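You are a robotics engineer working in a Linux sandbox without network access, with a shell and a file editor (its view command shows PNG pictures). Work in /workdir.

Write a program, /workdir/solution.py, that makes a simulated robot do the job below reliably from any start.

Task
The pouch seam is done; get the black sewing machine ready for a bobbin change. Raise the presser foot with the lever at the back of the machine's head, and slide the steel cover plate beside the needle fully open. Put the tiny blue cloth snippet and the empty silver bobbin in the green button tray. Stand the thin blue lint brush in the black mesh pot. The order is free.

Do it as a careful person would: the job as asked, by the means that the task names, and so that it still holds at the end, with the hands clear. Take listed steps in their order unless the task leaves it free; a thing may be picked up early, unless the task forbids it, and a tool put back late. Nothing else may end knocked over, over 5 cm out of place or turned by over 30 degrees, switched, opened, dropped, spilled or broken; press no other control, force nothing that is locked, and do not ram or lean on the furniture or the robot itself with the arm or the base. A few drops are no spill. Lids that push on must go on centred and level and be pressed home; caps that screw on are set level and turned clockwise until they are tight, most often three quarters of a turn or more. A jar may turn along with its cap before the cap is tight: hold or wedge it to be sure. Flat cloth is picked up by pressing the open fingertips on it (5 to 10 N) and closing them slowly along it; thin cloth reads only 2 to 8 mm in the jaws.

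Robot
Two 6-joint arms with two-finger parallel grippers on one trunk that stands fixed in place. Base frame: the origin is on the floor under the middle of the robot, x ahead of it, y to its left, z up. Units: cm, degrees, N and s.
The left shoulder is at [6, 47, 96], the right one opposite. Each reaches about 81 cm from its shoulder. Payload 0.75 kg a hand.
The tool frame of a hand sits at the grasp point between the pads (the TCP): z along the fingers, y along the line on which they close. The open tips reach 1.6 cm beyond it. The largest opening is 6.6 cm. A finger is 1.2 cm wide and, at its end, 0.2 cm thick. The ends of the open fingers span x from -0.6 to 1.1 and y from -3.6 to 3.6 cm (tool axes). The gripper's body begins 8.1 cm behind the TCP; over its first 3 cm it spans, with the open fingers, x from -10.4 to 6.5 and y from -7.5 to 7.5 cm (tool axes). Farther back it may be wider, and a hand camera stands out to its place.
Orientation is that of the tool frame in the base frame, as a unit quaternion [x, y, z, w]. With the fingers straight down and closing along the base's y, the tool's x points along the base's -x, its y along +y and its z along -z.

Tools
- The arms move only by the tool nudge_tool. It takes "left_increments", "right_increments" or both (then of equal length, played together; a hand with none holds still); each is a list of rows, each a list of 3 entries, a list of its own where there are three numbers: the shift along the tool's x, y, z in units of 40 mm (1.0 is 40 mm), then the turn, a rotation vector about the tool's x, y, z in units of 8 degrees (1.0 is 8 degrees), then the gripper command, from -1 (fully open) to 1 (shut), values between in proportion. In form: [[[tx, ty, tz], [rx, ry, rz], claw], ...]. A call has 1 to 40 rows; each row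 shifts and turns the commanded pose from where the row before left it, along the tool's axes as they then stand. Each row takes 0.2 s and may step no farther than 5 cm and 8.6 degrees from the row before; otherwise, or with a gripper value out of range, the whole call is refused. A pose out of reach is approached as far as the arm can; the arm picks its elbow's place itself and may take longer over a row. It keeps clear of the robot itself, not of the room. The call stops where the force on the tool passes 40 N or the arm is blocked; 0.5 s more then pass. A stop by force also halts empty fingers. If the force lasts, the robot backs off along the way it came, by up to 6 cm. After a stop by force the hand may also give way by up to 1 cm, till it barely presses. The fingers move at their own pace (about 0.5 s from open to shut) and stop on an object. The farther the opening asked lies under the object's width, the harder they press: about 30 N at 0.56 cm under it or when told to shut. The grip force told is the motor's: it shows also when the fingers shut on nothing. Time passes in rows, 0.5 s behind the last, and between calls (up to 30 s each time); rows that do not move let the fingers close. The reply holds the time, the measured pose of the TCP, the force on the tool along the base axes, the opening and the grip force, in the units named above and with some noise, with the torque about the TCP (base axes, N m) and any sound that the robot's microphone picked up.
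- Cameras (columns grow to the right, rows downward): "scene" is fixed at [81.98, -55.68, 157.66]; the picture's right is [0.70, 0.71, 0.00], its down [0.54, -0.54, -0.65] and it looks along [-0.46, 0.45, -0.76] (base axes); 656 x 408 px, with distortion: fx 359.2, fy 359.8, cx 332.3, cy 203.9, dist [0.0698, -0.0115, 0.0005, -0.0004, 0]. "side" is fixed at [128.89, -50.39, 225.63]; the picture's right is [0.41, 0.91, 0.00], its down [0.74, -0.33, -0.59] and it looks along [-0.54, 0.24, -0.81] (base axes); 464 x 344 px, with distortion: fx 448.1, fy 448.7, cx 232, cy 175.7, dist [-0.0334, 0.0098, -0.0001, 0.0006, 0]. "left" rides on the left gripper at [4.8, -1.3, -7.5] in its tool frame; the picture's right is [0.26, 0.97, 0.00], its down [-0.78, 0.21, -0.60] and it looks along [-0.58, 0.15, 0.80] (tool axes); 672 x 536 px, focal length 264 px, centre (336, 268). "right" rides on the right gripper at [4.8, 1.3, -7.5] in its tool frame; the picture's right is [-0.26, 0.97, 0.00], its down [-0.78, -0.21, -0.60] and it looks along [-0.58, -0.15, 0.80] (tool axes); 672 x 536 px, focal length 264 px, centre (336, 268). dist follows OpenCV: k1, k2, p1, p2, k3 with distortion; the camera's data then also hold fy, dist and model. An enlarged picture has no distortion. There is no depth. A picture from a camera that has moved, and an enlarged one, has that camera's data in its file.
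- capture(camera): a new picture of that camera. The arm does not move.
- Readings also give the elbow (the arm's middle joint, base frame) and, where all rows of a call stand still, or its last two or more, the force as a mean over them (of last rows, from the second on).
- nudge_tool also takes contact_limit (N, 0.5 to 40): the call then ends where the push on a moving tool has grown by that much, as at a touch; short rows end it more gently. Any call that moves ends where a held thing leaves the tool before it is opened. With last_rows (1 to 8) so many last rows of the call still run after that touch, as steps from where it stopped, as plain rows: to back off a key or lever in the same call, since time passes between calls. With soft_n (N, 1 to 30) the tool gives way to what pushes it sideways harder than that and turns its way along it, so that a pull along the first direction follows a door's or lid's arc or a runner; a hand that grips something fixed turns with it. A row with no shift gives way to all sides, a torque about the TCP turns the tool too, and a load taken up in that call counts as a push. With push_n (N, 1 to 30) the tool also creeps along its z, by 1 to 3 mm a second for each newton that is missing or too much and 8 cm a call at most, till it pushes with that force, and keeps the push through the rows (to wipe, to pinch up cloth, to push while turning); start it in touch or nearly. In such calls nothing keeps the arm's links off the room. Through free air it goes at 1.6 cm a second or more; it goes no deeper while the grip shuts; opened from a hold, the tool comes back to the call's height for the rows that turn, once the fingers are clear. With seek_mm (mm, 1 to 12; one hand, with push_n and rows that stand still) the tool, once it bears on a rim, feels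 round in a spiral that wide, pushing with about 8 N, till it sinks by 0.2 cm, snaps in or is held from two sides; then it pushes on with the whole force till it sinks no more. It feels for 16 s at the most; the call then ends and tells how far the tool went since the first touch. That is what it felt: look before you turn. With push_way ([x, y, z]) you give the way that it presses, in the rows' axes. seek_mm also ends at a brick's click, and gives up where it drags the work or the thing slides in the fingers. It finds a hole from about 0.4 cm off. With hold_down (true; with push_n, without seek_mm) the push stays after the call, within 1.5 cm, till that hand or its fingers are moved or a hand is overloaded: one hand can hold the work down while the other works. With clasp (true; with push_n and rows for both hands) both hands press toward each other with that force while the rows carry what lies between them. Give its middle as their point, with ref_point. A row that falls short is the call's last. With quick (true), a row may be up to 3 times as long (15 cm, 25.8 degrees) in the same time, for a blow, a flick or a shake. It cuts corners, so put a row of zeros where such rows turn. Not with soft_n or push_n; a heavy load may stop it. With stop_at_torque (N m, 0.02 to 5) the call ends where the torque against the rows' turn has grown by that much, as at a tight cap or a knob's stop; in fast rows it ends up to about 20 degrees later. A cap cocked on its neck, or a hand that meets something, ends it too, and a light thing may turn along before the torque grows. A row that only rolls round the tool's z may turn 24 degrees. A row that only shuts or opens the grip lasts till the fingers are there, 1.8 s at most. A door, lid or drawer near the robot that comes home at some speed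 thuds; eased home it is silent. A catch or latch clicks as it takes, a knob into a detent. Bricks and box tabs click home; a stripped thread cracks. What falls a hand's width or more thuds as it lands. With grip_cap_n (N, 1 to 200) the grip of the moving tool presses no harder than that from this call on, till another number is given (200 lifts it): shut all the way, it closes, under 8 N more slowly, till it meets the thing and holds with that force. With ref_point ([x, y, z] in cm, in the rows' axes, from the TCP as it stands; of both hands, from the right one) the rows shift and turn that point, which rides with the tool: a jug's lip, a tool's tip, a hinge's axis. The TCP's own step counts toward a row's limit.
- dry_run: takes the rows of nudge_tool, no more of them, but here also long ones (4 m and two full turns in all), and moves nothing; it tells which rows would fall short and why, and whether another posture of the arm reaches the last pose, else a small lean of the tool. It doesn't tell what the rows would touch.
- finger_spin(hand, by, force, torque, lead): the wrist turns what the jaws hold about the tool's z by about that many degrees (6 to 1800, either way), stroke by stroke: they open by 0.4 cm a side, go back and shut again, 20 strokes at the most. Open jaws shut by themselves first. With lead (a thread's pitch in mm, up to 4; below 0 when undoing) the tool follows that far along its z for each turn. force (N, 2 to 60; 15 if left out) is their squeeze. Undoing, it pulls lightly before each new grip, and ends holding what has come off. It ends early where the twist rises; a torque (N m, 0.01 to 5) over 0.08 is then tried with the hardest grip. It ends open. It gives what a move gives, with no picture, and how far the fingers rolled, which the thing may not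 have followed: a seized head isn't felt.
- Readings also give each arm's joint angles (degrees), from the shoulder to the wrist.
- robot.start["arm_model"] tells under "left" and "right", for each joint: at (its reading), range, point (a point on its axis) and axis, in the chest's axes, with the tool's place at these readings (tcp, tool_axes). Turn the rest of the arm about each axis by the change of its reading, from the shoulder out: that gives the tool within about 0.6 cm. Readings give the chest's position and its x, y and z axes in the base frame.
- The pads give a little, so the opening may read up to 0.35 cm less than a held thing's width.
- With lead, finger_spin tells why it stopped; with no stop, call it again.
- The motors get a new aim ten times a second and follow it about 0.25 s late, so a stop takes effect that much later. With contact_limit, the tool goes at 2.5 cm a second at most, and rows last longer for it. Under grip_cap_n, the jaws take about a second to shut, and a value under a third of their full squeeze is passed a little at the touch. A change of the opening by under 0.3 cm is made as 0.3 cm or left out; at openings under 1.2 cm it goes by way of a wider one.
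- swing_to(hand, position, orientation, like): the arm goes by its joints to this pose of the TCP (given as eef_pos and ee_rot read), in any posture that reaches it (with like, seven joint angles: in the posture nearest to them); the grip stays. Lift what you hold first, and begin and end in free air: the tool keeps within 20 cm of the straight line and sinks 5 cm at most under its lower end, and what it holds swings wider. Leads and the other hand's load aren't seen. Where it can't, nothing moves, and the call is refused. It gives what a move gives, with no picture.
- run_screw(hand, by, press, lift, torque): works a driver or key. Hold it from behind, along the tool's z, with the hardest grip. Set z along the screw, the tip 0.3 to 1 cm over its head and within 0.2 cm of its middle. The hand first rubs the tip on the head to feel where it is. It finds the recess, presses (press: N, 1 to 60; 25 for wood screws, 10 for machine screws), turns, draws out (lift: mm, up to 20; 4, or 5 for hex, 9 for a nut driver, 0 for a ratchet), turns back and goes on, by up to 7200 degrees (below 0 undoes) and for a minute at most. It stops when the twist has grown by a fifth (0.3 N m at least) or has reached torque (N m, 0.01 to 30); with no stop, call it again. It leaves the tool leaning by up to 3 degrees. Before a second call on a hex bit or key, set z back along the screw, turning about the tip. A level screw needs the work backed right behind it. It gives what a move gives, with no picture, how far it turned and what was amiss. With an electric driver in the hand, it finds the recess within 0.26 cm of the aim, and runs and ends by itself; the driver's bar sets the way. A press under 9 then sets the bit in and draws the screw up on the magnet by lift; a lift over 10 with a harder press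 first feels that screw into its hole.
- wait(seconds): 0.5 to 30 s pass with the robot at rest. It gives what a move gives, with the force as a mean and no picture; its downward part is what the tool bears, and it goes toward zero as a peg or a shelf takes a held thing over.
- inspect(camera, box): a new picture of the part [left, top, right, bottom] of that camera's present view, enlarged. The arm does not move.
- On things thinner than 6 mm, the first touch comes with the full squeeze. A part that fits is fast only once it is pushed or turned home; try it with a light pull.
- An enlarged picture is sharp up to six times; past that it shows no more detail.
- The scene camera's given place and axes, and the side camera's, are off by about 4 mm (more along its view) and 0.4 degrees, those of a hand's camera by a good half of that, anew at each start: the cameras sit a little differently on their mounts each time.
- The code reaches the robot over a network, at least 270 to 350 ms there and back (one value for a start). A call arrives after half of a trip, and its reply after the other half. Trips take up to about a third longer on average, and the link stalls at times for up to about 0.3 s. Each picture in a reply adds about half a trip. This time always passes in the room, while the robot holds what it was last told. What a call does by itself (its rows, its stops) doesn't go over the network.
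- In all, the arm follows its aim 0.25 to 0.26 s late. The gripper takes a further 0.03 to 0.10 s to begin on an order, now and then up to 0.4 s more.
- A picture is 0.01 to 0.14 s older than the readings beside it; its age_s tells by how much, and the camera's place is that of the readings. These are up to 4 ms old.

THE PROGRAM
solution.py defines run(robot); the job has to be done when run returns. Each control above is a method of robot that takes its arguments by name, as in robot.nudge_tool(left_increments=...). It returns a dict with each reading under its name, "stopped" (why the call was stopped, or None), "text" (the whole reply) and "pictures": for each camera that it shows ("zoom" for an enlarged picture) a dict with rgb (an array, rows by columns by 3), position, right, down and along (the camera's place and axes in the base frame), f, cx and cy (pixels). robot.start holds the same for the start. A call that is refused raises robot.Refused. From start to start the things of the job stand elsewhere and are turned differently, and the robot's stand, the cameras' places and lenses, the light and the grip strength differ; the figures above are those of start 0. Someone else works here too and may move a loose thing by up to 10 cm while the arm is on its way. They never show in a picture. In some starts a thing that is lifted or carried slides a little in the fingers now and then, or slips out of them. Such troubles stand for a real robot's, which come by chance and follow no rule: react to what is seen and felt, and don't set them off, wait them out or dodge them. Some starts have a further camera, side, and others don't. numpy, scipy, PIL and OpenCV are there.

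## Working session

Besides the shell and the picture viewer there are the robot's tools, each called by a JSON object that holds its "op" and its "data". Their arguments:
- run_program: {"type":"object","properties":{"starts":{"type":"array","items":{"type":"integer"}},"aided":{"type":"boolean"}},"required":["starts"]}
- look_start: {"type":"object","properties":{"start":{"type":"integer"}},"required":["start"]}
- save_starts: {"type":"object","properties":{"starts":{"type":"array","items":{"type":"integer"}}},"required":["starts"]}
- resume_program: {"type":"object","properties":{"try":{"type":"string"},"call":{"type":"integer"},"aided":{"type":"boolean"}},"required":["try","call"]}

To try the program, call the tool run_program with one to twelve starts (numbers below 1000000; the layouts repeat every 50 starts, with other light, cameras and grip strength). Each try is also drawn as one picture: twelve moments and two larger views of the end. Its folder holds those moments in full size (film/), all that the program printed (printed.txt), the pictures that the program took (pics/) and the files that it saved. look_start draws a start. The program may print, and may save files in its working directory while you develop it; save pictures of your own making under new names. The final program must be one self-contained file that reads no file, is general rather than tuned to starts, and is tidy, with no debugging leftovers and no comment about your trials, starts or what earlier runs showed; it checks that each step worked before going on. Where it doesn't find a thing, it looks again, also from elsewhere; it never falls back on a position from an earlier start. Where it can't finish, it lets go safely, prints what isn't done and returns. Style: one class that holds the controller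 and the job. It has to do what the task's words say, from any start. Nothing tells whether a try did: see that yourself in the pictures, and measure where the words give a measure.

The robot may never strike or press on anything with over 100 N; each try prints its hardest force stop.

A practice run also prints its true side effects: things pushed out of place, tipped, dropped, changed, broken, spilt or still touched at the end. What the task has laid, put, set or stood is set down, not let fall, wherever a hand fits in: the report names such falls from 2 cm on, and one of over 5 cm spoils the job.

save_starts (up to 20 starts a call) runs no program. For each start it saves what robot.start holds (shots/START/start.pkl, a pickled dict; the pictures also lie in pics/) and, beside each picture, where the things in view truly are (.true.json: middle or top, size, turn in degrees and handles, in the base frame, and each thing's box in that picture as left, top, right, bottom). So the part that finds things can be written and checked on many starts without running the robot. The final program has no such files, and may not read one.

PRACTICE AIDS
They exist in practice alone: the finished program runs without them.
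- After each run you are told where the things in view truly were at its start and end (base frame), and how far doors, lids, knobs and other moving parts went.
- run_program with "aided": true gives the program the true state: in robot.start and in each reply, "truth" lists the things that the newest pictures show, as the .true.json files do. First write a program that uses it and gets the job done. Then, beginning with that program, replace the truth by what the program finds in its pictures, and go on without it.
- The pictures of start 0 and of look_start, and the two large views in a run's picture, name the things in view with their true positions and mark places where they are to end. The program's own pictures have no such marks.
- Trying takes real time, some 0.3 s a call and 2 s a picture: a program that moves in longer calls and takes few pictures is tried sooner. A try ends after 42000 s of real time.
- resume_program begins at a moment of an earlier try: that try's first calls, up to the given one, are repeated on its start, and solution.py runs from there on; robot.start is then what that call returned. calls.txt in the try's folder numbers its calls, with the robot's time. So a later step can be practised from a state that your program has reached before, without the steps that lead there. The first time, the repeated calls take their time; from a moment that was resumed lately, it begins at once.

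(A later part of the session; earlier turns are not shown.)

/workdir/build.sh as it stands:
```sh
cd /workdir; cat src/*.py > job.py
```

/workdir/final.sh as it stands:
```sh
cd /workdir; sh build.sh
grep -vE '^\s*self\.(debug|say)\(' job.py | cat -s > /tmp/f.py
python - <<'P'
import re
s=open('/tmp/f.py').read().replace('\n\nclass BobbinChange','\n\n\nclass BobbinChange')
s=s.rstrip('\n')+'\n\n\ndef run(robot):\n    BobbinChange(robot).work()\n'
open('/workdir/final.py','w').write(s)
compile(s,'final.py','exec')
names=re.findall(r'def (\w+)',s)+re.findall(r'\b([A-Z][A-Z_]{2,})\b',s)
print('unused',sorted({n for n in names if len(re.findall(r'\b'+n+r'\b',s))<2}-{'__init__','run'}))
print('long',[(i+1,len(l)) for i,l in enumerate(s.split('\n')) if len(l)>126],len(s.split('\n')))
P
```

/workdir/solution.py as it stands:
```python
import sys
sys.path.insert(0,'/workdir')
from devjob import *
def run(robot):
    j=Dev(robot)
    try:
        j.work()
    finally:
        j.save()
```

View /workdir/v/a.png

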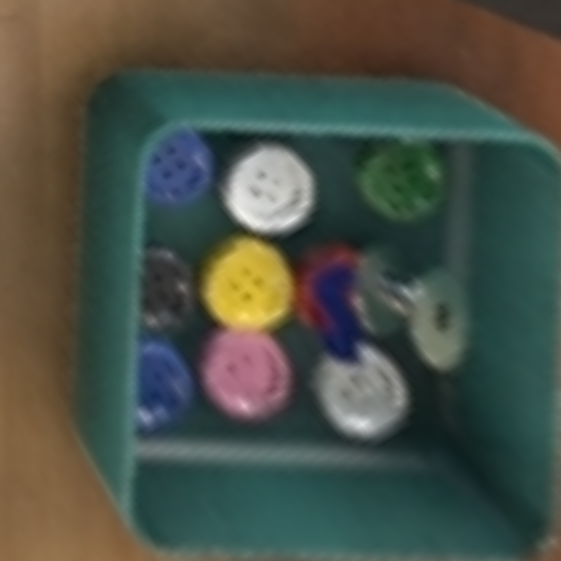

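```bash
cd /workdir && sh final.sh && cp final.py solution.py && wc solution.py && python -c "import ast;ast.parse(open('solution.py').read())" && cat solution.py | head -700
```

```text
unused ['CHAIN_APPROX_NONE', 'INTER_NEAREST', 'MORPH_CLOSE', 'MORPH_ELLIPSE', 'MORPH_OPEN', 'RETR_EXTERNAL', 'TM_CCORR_NORMED', 'WARP_INVERSE_MAP']
long [] 1618
 1617  9928 87815 solution.py
"""Gets the sewing machine ready for a bobbin change and tidies the table leaf beside it."""

import itertools
import math
from functools import partial
from types import SimpleNamespace

import cv2
import numpy as np
from scipy.optimize import least_squares
from scipy.spatial.transform import Rotation

STEPS = {"foot": "raise the presser foot", "plate": "slide the cover plate open",
         "snippet": "put the snippet in the tray", "bobbin": "put the empty bobbin in the tray",
         "brush": "stand the lint brush in the pot"}

# Lengths are in cm, angles in degrees.
TOP = 75.8
WORK_AREA = np.array([[22.0, -48.0], [76.0, 46.0]])
FULL_OPENING = 6.6

# The things of the job.
TRAY_SIDE, TRAY_HEIGHT, BUTTON_TOP = 10.0, 2.6, TOP + 0.8
POT_RADIUS, POT_HEIGHT, POT_FLOOR = 4.0, 9.8, TOP + 0.4
BOBBIN_RADIUS, BOBBIN_HEIGHT = 1.0, 1.2
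BRUSH_LENGTH, HANDLE_LENGTH, BRUSH_HEIGHT = 15.0, 11.3, 0.8

# The machine, from the middle of its shut cover plate: x across the bed, y toward the hand wheel.
BED_TOP = 76.0
BED_OUTLINE = [(-7.5 - 3.2j, -3.3 - 3.2j), (3.3 - 3.2j, 7.7 - 3.2j), (-8.8 - 2j, -8.8 + 12j), (9.05 - 2j, 9.05 + 20j)]
PLATE_OUTLINE = [(-3 - 3.15j, 3 - 3.15j), (-3.1 - 3j, -3.1 + 3j), (3.1 - 3j, 3.1 + 3j), (-3 + 3.2j, 3 + 3.2j)]
LEVER_PIVOT, LEVER_PADDLE, LEVER_SWING = np.array([-3.5, 4.7, 87.2]), np.array([-5.7, 4.7, 82.6]), 80.0
PLATE_LENGTH, PLATE_TRAVEL, NEARLY_OPEN = 6.35, 5.2, 4.85
LEAF_MIDDLE, LEAF_HALF = np.array([3.0, -31.0]), np.array([17.8, 22.3])

# For each thing to carry: the jaws' opening to take it, and the widths that they read on it.
OPENING = {"bobbin": 3.4, "snippet": 2.2, "brush": 3.0}
HELD_WIDTH = {"bobbin": (0.9, 2.5), "snippet": (0.03, 1.0), "brush": (0.45, 1.9)}
RETREAT = 7.0

# A tray whose outline fits less well than this is partly hidden, and its place is unsure.
CLEAR_FIT = 0.26

# How far from the tray a thing has to lie for the fingers to fit, and how far the tray may be shifted for that.
FINGER_ROOM, TRAY_LEEWAY = 1.9, 3.0

# In N. Folded cloth is held lightly, or it jumps away when it is let go.
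CLOTH_SQUEEZE, FULL_SQUEEZE = 7, 200

# Upright shapes to keep clear of: middle, half sides, rounding, top, and whether hollow.
SHAPES = {
    "machine": [((0, 6), (3.5, 3.8), 0, 96.5, False), ((-1.9, 2.4), (1.4, 1.3), 0, 87.6, False),
                ((-6, 4.7), (3, 0.6), 0, 89.3, False), ((0, 24), (5, 16), 0, 100, False)],
    "tray": [((0, 0), (4.1, 4.1), 1.0, TOP + TRAY_HEIGHT, True)],
    "pot": [((0, 0), (0, 0), POT_RADIUS, TOP + POT_HEIGHT, False)],
    "brush": [((0, 0), (BRUSH_LENGTH / 2, 0.7), 0, TOP + BRUSH_HEIGHT, False)],
    "filled pot": [((0, 0), (0, 0), 6.0, POT_FLOOR + BRUSH_LENGTH, False)],
    "snippet": [((0, 0), (1.2, 0), 0.4, TOP + 0.4, False)],
    "bobbin": [((0, 0), (0, 0), BOBBIN_RADIUS, TOP + BOBBIN_HEIGHT, False)],
    "wound bobbin": [((0, 0), (0, 0), BOBBIN_RADIUS, TOP + BOBBIN_HEIGHT, False)],
}

# From shoulder to wrist: up to where an arm moves and feels well, and how far it may stretch if it must.
EASY_SPAN, STRETCHED_SPAN = 58.0, 59.5

# Stances of the hands, high over the table: place, heading and lean.
WAYPOINT = {"left": ([24, 22, 110], -50), "right": ([32, -28, 106], 30)}
PARKED = {"left": ([12, 72, 112], 76), "right": ([24, -50, 110], -10)}
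OUTLOOKS = {
    "left": [([32, 8, 106], -50), ([32, 8, 106], 30), ([38, 0, 100], -50, 25), ([30, -2, 98], 0, 40),
             ([36, -2, 97], -10, 10), ([26, 6, 100], 10, 40), ([28, 18, 106], -70, -5)],
    "right": [([32, -24, 104], 20), ([38, -18, 96], -30), ([38, -18, 96], 115), ([50, -14, 96], 35, 30),
              ([44, -28, 96], 90, 35), ([42, -22, 96], -60, 30), ([36, -10, 104], 55, -10)],
}
SWEEP = [([x, y, 96], heading, 20) for x, y, heading in (
    (34, -32, 0), (46, -36, 10), (50, -22, 30), (34, -16, 20), (34, -6, 60), (48, -8, 45), (44, -20, -50),
    (44, -28, 100))]

# In the tool frame: the middle of the fingers' pads, where they take small things, and the middle and
# half width of their ends.
PAD, PINCH, TIP = (np.array([0.25, 0.0, z]) for z in (0.8, 1.15, 1.6))
TIP_HALF = 0.63

# How far each joint stays behind its command, for its friction.
FRICTION_LAG = np.array([0.13, 1.05, 0.55, 0.1, 0.35, 0.15])

# Expected size of an arm's errors: six joint offsets, three sags, then turn and shift of the
# hand camera on its mount, and of the map against the base.
ERROR_SPREAD = np.array([2, 2, 2, 4, 4, 4] + [0.6] * 3 + [0.25] * 6 + [0.35] * 3 + [0.7] * 3)


class BobbinChange:
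    def __init__(self, robot):
        self.robot = robot
        self.reading = robot.start
        self.arms = {hand: self.make_arm(hand) for hand in ("left", "right")}
        self.left, self.right = self.arms["left"], self.arms["right"]
        self.grid = self.make_grid(WORK_AREA[0] - 4, WORK_AREA[1] + 4, 0.1)
        self.map_detail = self.map_valid = None
        self.things = {}
        self.held = None
        self.missed = []
        self.tray_before = {}
        self.tray_spots = []
        self.tray_shift = np.zeros(3)
        self.plate_open = 0.0
        self.pot_filled = False
        self.longest_span = EASY_SPAN

    # ------------------------------------------------------------ geometry

    @staticmethod
    def pose(place, axes=None):
        matrix = np.eye(4)
        matrix[:3, 3] = place
        if axes is not None:
            matrix[:3, :3] = axes
        return matrix

    @staticmethod
    def turn(axis, degrees):
        i, j = {"x": (1, 2), "y": (2, 0), "z": (0, 1)}[axis]
        c, s = math.cos(math.radians(degrees)), math.sin(math.radians(degrees))
        matrix = np.eye(3)
        matrix[i, i], matrix[i, j], matrix[j, i], matrix[j, j] = c, -s, s, c
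        return matrix

    @staticmethod
    def carry(pose, points):
        return np.asarray(points, float) @ pose[:3, :3].T + pose[:3, 3]

    @staticmethod
    def heading(vector):
        return math.degrees(math.atan2(vector[1], vector[0]))

    def shifted(self, pose, shift):
        return self.pose(pose[:3, 3] + shift, pose[:3, :3])

    def between(self, start, goal, share):
        spin = Rotation.from_matrix(start[:3, :3].T @ goal[:3, :3]).as_rotvec()
        return self.pose(start[:3, 3] + share * (goal - start)[:3, 3],
                         start[:3, :3] @ Rotation.from_rotvec(share * spin).as_matrix())

    @staticmethod
    def gap(start, goal):
        """Distance and angle between two poses."""
        cosine = (np.sum(start[:3, :3] * goal[:3, :3]) - 1) / 2
        return np.linalg.norm((goal - start)[:3, 3]), math.degrees(math.acos(np.clip(cosine, -1, 1)))

    def pointing(self, heading, lean=0.0, roll=0.0):
        """Tool axes: fingers leaning from straight down toward a heading, rolled about their own line."""
        return self.turn("z", heading) @ self.turn("y", 180 - lean) @ self.turn("z", roll)

    # ---------------------------------------------------------- kinematics

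    def make_arm(self, hand):
        start = self.robot.start
        model = start["arm_model"][hand]
        point = np.array(model["point"])
        upper = point[3] - point[1]
        tool = self.pose(np.add(start["chest position"], model["tcp"]), np.array(model["tool_axes"]).T)
        return SimpleNamespace(
            name=hand, side=np.sign(model["axis"][0][2]),
            shoulder=point[1] + start["chest position"],
            upper=np.linalg.norm(upper), fore=np.linalg.norm(point[5] - point[3]),
            palm=np.linalg.norm(model["tcp"] - point[5]),
            crank=math.degrees(math.atan2(math.hypot(*upper[:2]), upper[2])) - model["at"][1],
            limits=np.delete(model["range"], 2, axis=0),
            mount=np.linalg.inv(tool) @ self.stated_pose(start["pictures"][hand]),
            errors=np.zeros(len(ERROR_SPREAD)), fixes=[], lag=FRICTION_LAG.copy(), lead=np.zeros(6),
            excess=np.zeros(6), opening=min(start[hand + "_gripper_width"], FULL_OPENING))

    def links(self, arm, joints):
        """Elbow, wrist and tool pose at these joint angles."""
        waist, shoulder, elbow, twist, pitch, roll = joints
        base = self.turn("z", arm.side * waist)
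        bend = arm.shoulder + arm.upper * (base @ self.turn("y", shoulder + arm.crank))[:, 2]
        fore = base @ self.turn("y", shoulder + elbow)
        wrist = bend + arm.fore * fore[:, 2]
        axes = fore @ self.turn("z", arm.side * twist) @ self.turn("y", pitch) @ self.turn("z", arm.side * roll)
        return bend, wrist, self.pose(wrist + arm.palm * axes[:, 2], axes)

    def joints(self, arm, pose):
        """Joint angles for a tool pose, elbow up and wrist bent forward."""
        way = pose[:3, 3] - arm.palm * pose[:3, 2] - arm.shoulder
        span = min(np.linalg.norm(way), arm.upper + arm.fore - 1e-6)
        inner = [math.degrees(math.acos(min(1.0, (a * a + span * span - b * b) / (2 * a * span))))
                 for a, b in ((arm.upper, arm.fore), (arm.fore, arm.upper))]
        slope = math.degrees(math.atan2(math.hypot(*way[:2]), way[2]))
        waist, shoulder = self.heading(way), slope - inner[0] - arm.crank
        rest = (self.turn("z", waist) @ self.turn("y", slope + inner[1])).T @ pose[:3, :3]
        return np.array([arm.side * waist, shoulder, slope + inner[1] - shoulder,
                         arm.side * self.heading(rest[:2, 2]),
                         math.degrees(math.acos(np.clip(rest[2, 2], -1, 1))),
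                         arm.side * self.heading([-rest[2, 0], rest[2, 1]])])

    def joint_errors(self, arm, joints, errors):
        """Offsets of the joints, and their sag under the arm's weight."""
        _, shoulder, elbow, twist, pitch, _ = np.radians(joints)
        wrist = np.sin(shoulder + elbow) * np.cos(pitch) + np.cos(shoulder + elbow) * np.sin(pitch) * np.cos(twist)
        fore = np.sin(shoulder + elbow) + wrist / 3
        upper = np.sin(shoulder + math.radians(arm.crank)) + fore
        return errors[:6] + [0, errors[6] * upper / 2, errors[7] * fore, 0, errors[8] * wrist, 0]

    def small_pose(self, six):
        return self.pose(six[3:], Rotation.from_rotvec(six[:3], degrees=True).as_matrix())

    def map_offset(self, errors):
        middle = self.pose([*WORK_AREA.mean(axis=0), TOP])
        return middle @ self.small_pose(errors[15:21]) @ np.linalg.inv(middle)

    def true_pose(self, arm, read, errors=None):
        """Where the tool lies on the map when the motors read this pose."""
        errors = arm.errors if errors is None else errors
        joints = self.joints(arm, read)
        return self.map_offset(errors) @ self.links(arm, joints + self.joint_errors(arm, joints, errors))[2]

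    def motor_joints(self, arm, pose):
        """Motor angles that bring the tool to this pose on the map."""
        joints = self.joints(arm, np.linalg.inv(self.map_offset(arm.errors)) @ pose)
        return joints - self.joint_errors(arm, joints, arm.errors)

    def read_pose(self, arm):
        return self.pose(self.reading[arm.name + "_eef_pos"],
                         Rotation.from_quat(self.reading[arm.name + "_ee_rot"]).as_matrix())

    def where(self, arm):
        return self.true_pose(arm, self.read_pose(arm))

    def width(self, arm):
        return self.reading[arm.name + "_gripper_width"]

    # -------------------------------------------------------------- motion

    def rows(self, arm, path):
        """Rows that lead the commanded pose through a list of poses, from the first on."""
        rows, claw = [], self.claw(arm.opening)
        for here, goal in zip(path, path[1:]):
            shift = goal[:3, 3] - here[:3, 3]
            spin = Rotation.from_matrix(here[:3, :3].T @ goal[:3, :3]).as_rotvec(degrees=True)
            count = max(1, math.ceil(np.linalg.norm(shift) / 4.8), math.ceil(np.linalg.norm(spin) / 8.3))
            for i in range(count):
                axes = here[:3, :3] @ Rotation.from_rotvec(spin * i / count, degrees=True).as_matrix()
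                rows.append([(axes.T @ shift / count / 4).tolist(), (spin / count / 8).tolist(), claw])
        return rows

    @staticmethod
    def claw(opening):
        return float(np.clip(1 - 2 * opening / FULL_OPENING, -1, 1))

    def send(self, arm, rows, **options):
        """Plays rows; False if the robot stopped them."""
        for first in range(0, len(rows), 40):
            self.reading = self.robot.nudge_tool(**{arm.name + "_increments": rows[first:first + 40]}, **options)
            if self.reading["stopped"]:
                arm.lead[:] = arm.excess[:] = 0
                return False
        return True

    def follow(self, arm, postures, **options):
        """Moves through motor postures, each joint's command running ahead by the lag of its friction."""
        postures = [self.joints(arm, self.read_pose(arm)), *postures]
        leads = [arm.lead]
        for before, after in zip(postures, postures[1:]):
            leads.append(np.clip(leads[-1] + (after - before) / 0.06, -1, 1))
        path = [self.links(arm, posture + lead * arm.lag)[2] for posture, lead in zip(postures, leads)]
        arm.lead = leads[-1]
        if not self.send(arm, self.rows(arm, path), **options):
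            return False
        if not options:
            short = postures[-1] - self.joints(arm, self.read_pose(arm))
            arm.excess += short
            learned = arm.lag + 0.08 * (leads[-1] - leads[0]) * np.clip(short + 0.15 * arm.lag * -leads[-1], -1, 1)
            arm.lag = np.clip(learned, 0.3 * FRICTION_LAG, 1.6 * FRICTION_LAG)
        return True

    def ease_off(self, arm):
        """Takes back what the command has run ahead of a blocked arm, so that it doesn't spring when it comes free."""
        here = self.joints(arm, self.read_pose(arm))
        self.send(arm, self.rows(arm, [self.links(arm, here + share * arm.excess)[2] for share in (1, 0.5, 0)]))
        arm.excess[:] = 0

    def glide(self, arm, *poses, step=1.5, **options):
        """Moves in straight lines through poses on the map, this far in each row."""
        postures, here = [], self.where(arm)
        for goal in poses:
            count = max(1, math.ceil(np.divide(self.gap(here, goal), (step, 7)).max()))
            postures += [self.motor_joints(arm, self.between(here, goal, (i + 1) / count)) for i in range(count)]
            here = goal
        return self.follow(arm, postures, **options)

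    def settle(self, arm, pose, within=0.12, step=1.0, tries=5):
        """Moves to a pose, and corrects what friction and sag leave; False if it is stopped or stays far off."""
        for _ in range(tries):
            before = self.distance(arm, pose)
            if before < within:
                break
            if not self.glide(arm, pose, step=step) or self.distance(arm, pose) > max(0.9 * before, within + 0.9):
                return False
        return self.distance(arm, pose) < within + 0.6
< truncated lines 305-453 >
...s."""
        size = np.array(view.rgb.shape[1::-1])
        rim = self.ground(view, size * np.array([[0, 0], [1, 0], [1, 1], [0, 1]]), TOP)
        span = 2.0 * (view.pose[2, 3] - TOP) + 4
        limits = np.array([np.maximum(rim.min(axis=0), view.pose[:2, 3] - span),
                           np.minimum(rim.max(axis=0), view.pose[:2, 3] + span)])
        first, last = np.clip(np.rint((limits - self.grid.low) / self.grid.cell), 0, self.grid.shape).astype(int)
        if (last - first).min() < 4 * half:
            return None
        grid = self.make_grid(*(self.grid.low + np.array([first, last - 2]) * self.grid.cell), self.grid.cell)
        detail, valid = self.grain(view, grid)
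        window = (2 * half + 1,) * 2
        known = self.map_valid[first[0]:, first[1]:][:grid.shape[0], :grid.shape[1]]
        full = np.minimum(cv2.blur(valid.astype(np.float32), window), cv2.blur(known.astype(np.float32), window))
        full = full[half:-half, half:-half] > 0.45
        stride = max(half // 2, int(math.sqrt(full.sum() / most)))
        cells = np.argwhere(full[::stride, ::stride]) * stride
        if len(cells) < 12:
            return None
        padded, wide = np.pad(self.map_detail, reach), 2 * (half + reach) + 1
        surfaces = [cv2.matchTemplate(padded[first[0] + r:, first[1] + c:][:wide, :wide],
                                      detail[r:r + window[0], c:c + window[0]], cv2.TM_CCORR_NORMED)
                    for r, c in cells]
        places = grid.low + (cells + half) * grid.cell
        return self.project(view, np.c_[places, np.full(len(places), TOP)]), places, np.nan_to_num(surfaces)

    def align_roughly(self, view, centre, spread):
        """Searches widely for the camera pose at which most patches fit the map."""
        reach = 60
        found = self.match_patches(view, 18, reach, 150)
        if found is None:
            return
        pixels, places, surfaces = found
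        surfaces = np.array([cv2.dilate(np.maximum(surface, 0), np.ones((5, 5))) ** 2 for surface in surfaces])
        rays = np.c_[pixels, np.ones(len(pixels))] @ (view.pose[:3, :3] @ np.linalg.inv(view.lens)).T
        random, best = np.random.default_rng(0), np.zeros((1, 6))
        for count, scale in ((20000, 1), (4000, 0.3), (3000, 0.2), (3000, 0.12), (2000, 0.07)):
            tries = best[random.integers(len(best), size=count)] + random.normal(size=(count, 6)) * spread * scale
            turns = Rotation.from_rotvec(tries[:, :3], degrees=True).as_matrix()
            eyes = centre + turns @ (view.pose[:3, 3] - centre) + tries[:, 3:]
            ways = turns @ rays.T
            hits = eyes[:, :2, None] + ways[:, :2] * (TOP - eyes[:, 2, None, None]) / np.minimum(ways[:, 2:], -1e-3)
            cells = np.clip(np.rint((hits - places.T) / self.grid.cell) + reach, 0, 2 * reach).astype(int)
            votes = surfaces[np.arange(len(places)), cells[:, 0], cells[:, 1]].mean(axis=1)
            best = tries[np.argsort(-votes)[:100]]
        view.pose = self.pose(centre) @ self.small_pose(best[0]) @ self.pose(-centre) @ view.pose

    def align_finely(self, view, centre, reach):
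        """Fits the camera pose to the patches' peaks; gives its covariance and the share that agree."""
        found = self.match_patches(view, 16, reach, 300)
        if found is None:
            return None, 0.0
        pairs = []
        for pixel, place, surface in zip(*found):
            i, j = np.unravel_index(surface.argmax(), surface.shape)
            if surface[i, j] < 0.4 or min(i, j) == 0 or max(i, j) == 2 * reach:
                continue
            s = surface[i - 1:i + 2, j - 1:j + 2].astype(float)
            cross = (s[0, 2] + s[2, 0] - s[2, 2] - s[0, 0]) / 4
            curve = np.array([[2 * s[1, 1] - s[2, 1] - s[0, 1], cross], [cross, 2 * s[1, 1] - s[1, 2] - s[1, 0]]])
            sharp, ways = np.linalg.eigh(curve)
            if sharp[0] > 1e-6:
                rest = np.clip(np.linalg.solve(curve, [s[2, 1] - s[0, 1], s[1, 2] - s[1, 0]]) / 2, -1, 1)
                pairs.append((pixel, place + (rest + [i - reach, j - reach]) * self.grid.cell,
                              (ways * np.sqrt(sharp / (1.05 - s[1, 1]))).T))
        if len(pairs) < 12:
            return None, 0.0
        pixels, places, weights = map(np.array, zip(*pairs))

        def moved(six):
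            return self.pose(centre) @ self.small_pose(six) @ self.pose(-centre) @ view.pose

        def misfit(six):
            miss = (self.ground(view, pixels, TOP, moved(six)) - places) / self.grid.cell
            return np.r_[2 * np.einsum("nij,nj->ni", weights, miss).ravel(), six / [10, 10, 10, 3, 3, 3]]

        fit = least_squares(misfit, np.zeros(6), loss="cauchy")
        view.pose = moved(fit.x)
        agree = np.linalg.norm(fit.fun[:-6].reshape(-1, 2), axis=1) < 1.5
        return np.linalg.pinv(fit.jac.T @ fit.jac), agree.sum() / len(found[0])

    def locate(self, view):
        """Finds a hand's view on the map and refits that arm's errors; False if it doesn't match."""
        arm = self.arms[view.camera]
        guess, centre = self.camera_pose(arm, view.read), self.true_pose(arm, view.read)[:3, 3]
        spread = np.array([3.0, 3.0, 3.0, 0.6, 0.6, 0.6]) / (1 + len(arm.fixes) / 2)
        for twist in (0, 6, -6) if len(arm.fixes) < 2 else (0,):
            view.pose = self.pose(centre, self.turn("z", twist)) @ self.pose(-centre) @ guess
            for _ in range(2 if not arm.fixes else 1 if len(arm.fixes) < 5 else 0):
                self.align_roughly(view, centre, spread)
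            for reach in (10, 5, 4):
                covariance, share = self.align_finely(view, centre, reach)
            if share > 0.35:
                noise = 9 * covariance + np.diag([0.12, 0.12, 0.12, 0.06, 0.06, 0.06]) ** 2
                arm.fixes.append((view.read, view.pose, centre, np.linalg.inv(np.linalg.cholesky(noise))))
                self.fit_errors(arm)
                break
        view.pose = self.camera_pose(arm, view.read)
        return share > 0.35

    def fit_errors(self, arm):
        def misfit(errors):
            parts = [errors / ERROR_SPREAD]
            for read, seen, centre, weight in arm.fixes:
                miss = seen @ np.linalg.inv(self.camera_pose(arm, read, errors))
                spin = Rotation.from_matrix(miss[:3, :3]).as_rotvec(degrees=True)
                parts.append(weight @ np.r_[spin, self.carry(miss, centre) - centre])
            return np.concatenate(parts)

        arm.errors = least_squares(misfit, arm.errors, loss="soft_l1", f_scale=1.5, x_scale=ERROR_SPREAD,
                                   ftol=1e-4, max_nfev=25).x

    # ------------------------------------------------------ finding things

    def edges(self, view, grid, height):
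        """Directions of the edges at this height, as doubled angles; a clear edge has length one."""
        flat = cv2.GaussianBlur(np.log(self.flatten(view, view.rgb, grid, height) + np.float32(10)), (0, 0), 0.8)
        field = ((cv2.Sobel(flat, -1, 0, 1) + 1j * cv2.Sobel(flat, -1, 1, 0)) ** 2).sum(axis=2)
        inside = cv2.erode(self.covered(view, grid, height).astype(np.uint8), np.ones((7, 7)))
        return field / (np.abs(field) + 0.6) * inside

    @staticmethod
    def outline_fit(field, grid, *lines):
        """For every cell, how well edges follow these lines (complex points) drawn round it."""
        half = int(max(np.abs(line).max() for line in lines) / grid.cell) + 2
        kernel = np.zeros((2 * half + 1,) * 2, np.complex64)
        for line in lines:
            cells = np.rint(line / grid.cell) + half * (1 + 1j)
            np.add.at(kernel, (cells.real.astype(int), cells.imag.astype(int)),
                      -np.exp(2j * np.angle(np.gradient(line))))
        kernel /= sum(map(len, lines))
        return sum(cv2.filter2D(part(field).astype(np.float32), -1, part(kernel), borderType=cv2.BORDER_CONSTANT)
                   for part in (np.real, np.imag))

    @staticmethod
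    def circle(radius):
        return radius * np.exp(2j * np.pi * np.arange(360) / 360)

    @staticmethod
    def peaks(score, grid, least, apart):
        """Places where a score stands out, the best first."""
        tops = np.argwhere((score > least) & (score >= cv2.dilate(score, np.ones((int(apart / grid.cell) | 1,) * 2))))
        return [(grid.low + cell * grid.cell, score[tuple(cell)])
                for cell in sorted(tops, key=lambda cell: -score[tuple(cell)])]

    def colours(self, view, points):
        """Logarithms of the colours at which a view shows these points."""
        pixels = self.project(view, points).reshape(1, -1, 2).astype(np.float32)
        return np.log(cv2.remap(view.rgb, pixels, None, cv2.INTER_LINEAR)[0] + 4.0)

    def ring(self, view, place, radius, height):
        line = self.circle(radius)[::5]
        return self.colours(view, np.c_[place[0] + line.real, place[1] + line.imag, np.full(len(line), height)])

    @staticmethod
    def patches(mask, grid):
        """Place, direction and size of each patch of a mask."""
        found = []
        for contour in cv2.findContours(mask.astype(np.uint8), cv2.RETR_EXTERNAL, cv2.CHAIN_APPROX_NONE)[0]:
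            middle, sides, angle = cv2.minAreaRect(contour[:, 0, ::-1].copy())
            found.append(SimpleNamespace(
                place=grid.low + np.array(middle) * grid.cell, yaw=angle + 90 * (sides[1] > sides[0]),
                length=(max(sides) + 1) * grid.cell, breadth=(min(sides) + 1) * grid.cell,
                area=(cv2.contourArea(contour) + len(contour) / 2) * grid.cell ** 2))
        return sorted(found, key=lambda patch: -patch.area)

    def footprint(self, view, grid, mask, height):
        """A mask of a view as seen from above, for things at this height over the table."""
        flat = self.flatten(view, mask.astype(np.float32), grid, TOP + height) > 0.5
        return cv2.morphologyEx(flat.astype(np.uint8), cv2.MORPH_CLOSE, np.ones((3, 3)))

    def inside(self, place, name, half_sides):
        """Whether a place lies within a rectangle round a known thing."""
        if name not in self.things:
            return False
        thing = self.things[name]
        return bool((np.abs((place - thing.place) @ self.turn("z", thing.yaw)[:2, :2]) < half_sides).all())

    def frame(self, thing, height=0.0):
        return self.pose([*thing.place, height], self.turn("z", thing.yaw))

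    def turned_fit(self, field, grid, outline, yaws):
        """The place and turn at which an outline of straight pieces fits the edges best."""
        lines = [np.linspace(start, end, int(abs(end - start) * 10)) for start, end in outline]
        best = SimpleNamespace(score=0.0)
        for yaw in yaws:
            score = self.outline_fit(field, grid, *(line * np.exp(1j * math.radians(yaw)) for line in lines))
            if score.max() > best.score:
                cell = np.array(np.unravel_index(score.argmax(), score.shape))
                best = SimpleNamespace(place=grid.low + cell * grid.cell, yaw=yaw, score=score.max())
        return best

    def see_machine(self, views):
        """The middle of the shut cover plate, from the outline of the machine's bed."""
        grid = self.make_grid(*WORK_AREA, 0.1)
        field = sum(self.edges(view, grid, BED_TOP) for view in views)
        field /= np.maximum(sum(self.covered(view, grid, BED_TOP) for view in views), 1)
        machine = self.turned_fit(field, grid, BED_OUTLINE + PLATE_OUTLINE, range(-10, 11))
        return machine if machine.score > 0.28 else None

    def see_plate(self, view):
        """How far the cover plate stands open, from the edges across its track; None if they don't show."""
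        cell = 0.05
        across, along = np.linspace(-2.7, 2.7, 19), np.arange(4.0, -9.5, -cell)
        track = self.carry(self.frame(self.things["machine"]), [[x, y, BED_TOP] for x in across for y in along])
        colours = cv2.GaussianBlur(self.colours(view, track).reshape(len(across), len(along), 3), (7, 1), 1.2)
        steps = np.quantile(np.linalg.norm(np.gradient(colours, axis=1), axis=2), 0.35, axis=0)
        edge = steps / (steps + 0.06)
        length = round(PLATE_LENGTH / cell)
        score, seam, front = max(
            (edge[[seam, front, front + length]].sum() - 2 * edge[front:][8:length - 8].max(), seam, front)
            for seam in range(9, 24) for front in range(seam, seam + round(PLATE_TRAVEL / cell) + 6))
        weights = np.median(np.gradient(np.exp(colours).mean(axis=2), axis=1), axis=0) ** 2 + 1e-6
        seam, front = (np.average(near, weights=weights[near]) for near in np.add.outer([seam, front], range(-5, 6)))
        return (front - seam) * cell if score > 1.0 else None

    def see_tray(self, view, grid):
        red, green, blue = self.logs(view.rgb)
        teal = (green - red > 0.25) & (blue - red > 0.1) & (green - blue > -0.15) & (green > 3.0)
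        sides = [((half - 4j) * 1j ** k, (half + 4j) * 1j ** k) for half in (TRAY_SIDE / 2, TRAY_SIDE / 2 - 0.25)
                 for k in range(4)]
        for patch in self.patches(self.footprint(view, grid, teal, TRAY_HEIGHT / 2), grid)[:2]:
            if patch.area > 12 and patch.breadth > 3:
                near = self.make_grid(patch.place - 10, patch.place + 10, 0.1)
                field = sum(self.edges(view, near, TOP + height) / 2
                            * cv2.dilate(self.footprint(view, near, teal, height), np.ones((5, 5)))
                            for height in (0.5, TRAY_HEIGHT))
                tray = self.turned_fit(field, near, sides, range(0, 90, 3))
                if tray.score > 0.1:
                    return tray
        return None

    def see_pot(self, view, grid):
        rim = self.outline_fit(self.edges(view, grid, TOP + POT_HEIGHT), grid,
                               self.circle(POT_RADIUS), self.circle(POT_RADIUS - 0.3))
        foot = self.outline_fit(self.edges(view, grid, TOP + 0.3), grid, self.circle(POT_RADIUS))
        for place, score in self.peaks((rim + foot) / 2, grid, 0.33, 4):
            return SimpleNamespace(place=place, yaw=0.0, score=score)
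        return None

    def blueness(self, rgb):
        """Where a picture is blue; less of it shows where the blue is overexposed."""
        red, green, blue = self.logs(rgb, 0.7)
        clipped = np.clip(2 * (blue - 5.46), 0, 0.16)
        return (blue - red > 0.45 - clipped) & (blue - green > 0.25 - clipped) & (blue > 3.4)

    def see_brush(self, view, grid):
        """The brush by its blue handle; its yaw points to the bristles."""
        blue = self.footprint(view, grid, self.blueness(view.rgb), BRUSH_HEIGHT / 2)
        thick = cv2.morphologyEx(blue, cv2.MORPH_OPEN, cv2.getStructuringElement(cv2.MORPH_ELLIPSE, (9, 9)))
        for handle in self.patches(thick, grid) + self.patches(blue, grid):
            if abs(handle.length - HANDLE_LENGTH) > 0.9 or handle.breadth > 2.2 or self.behind_pot(view, handle.place):
```

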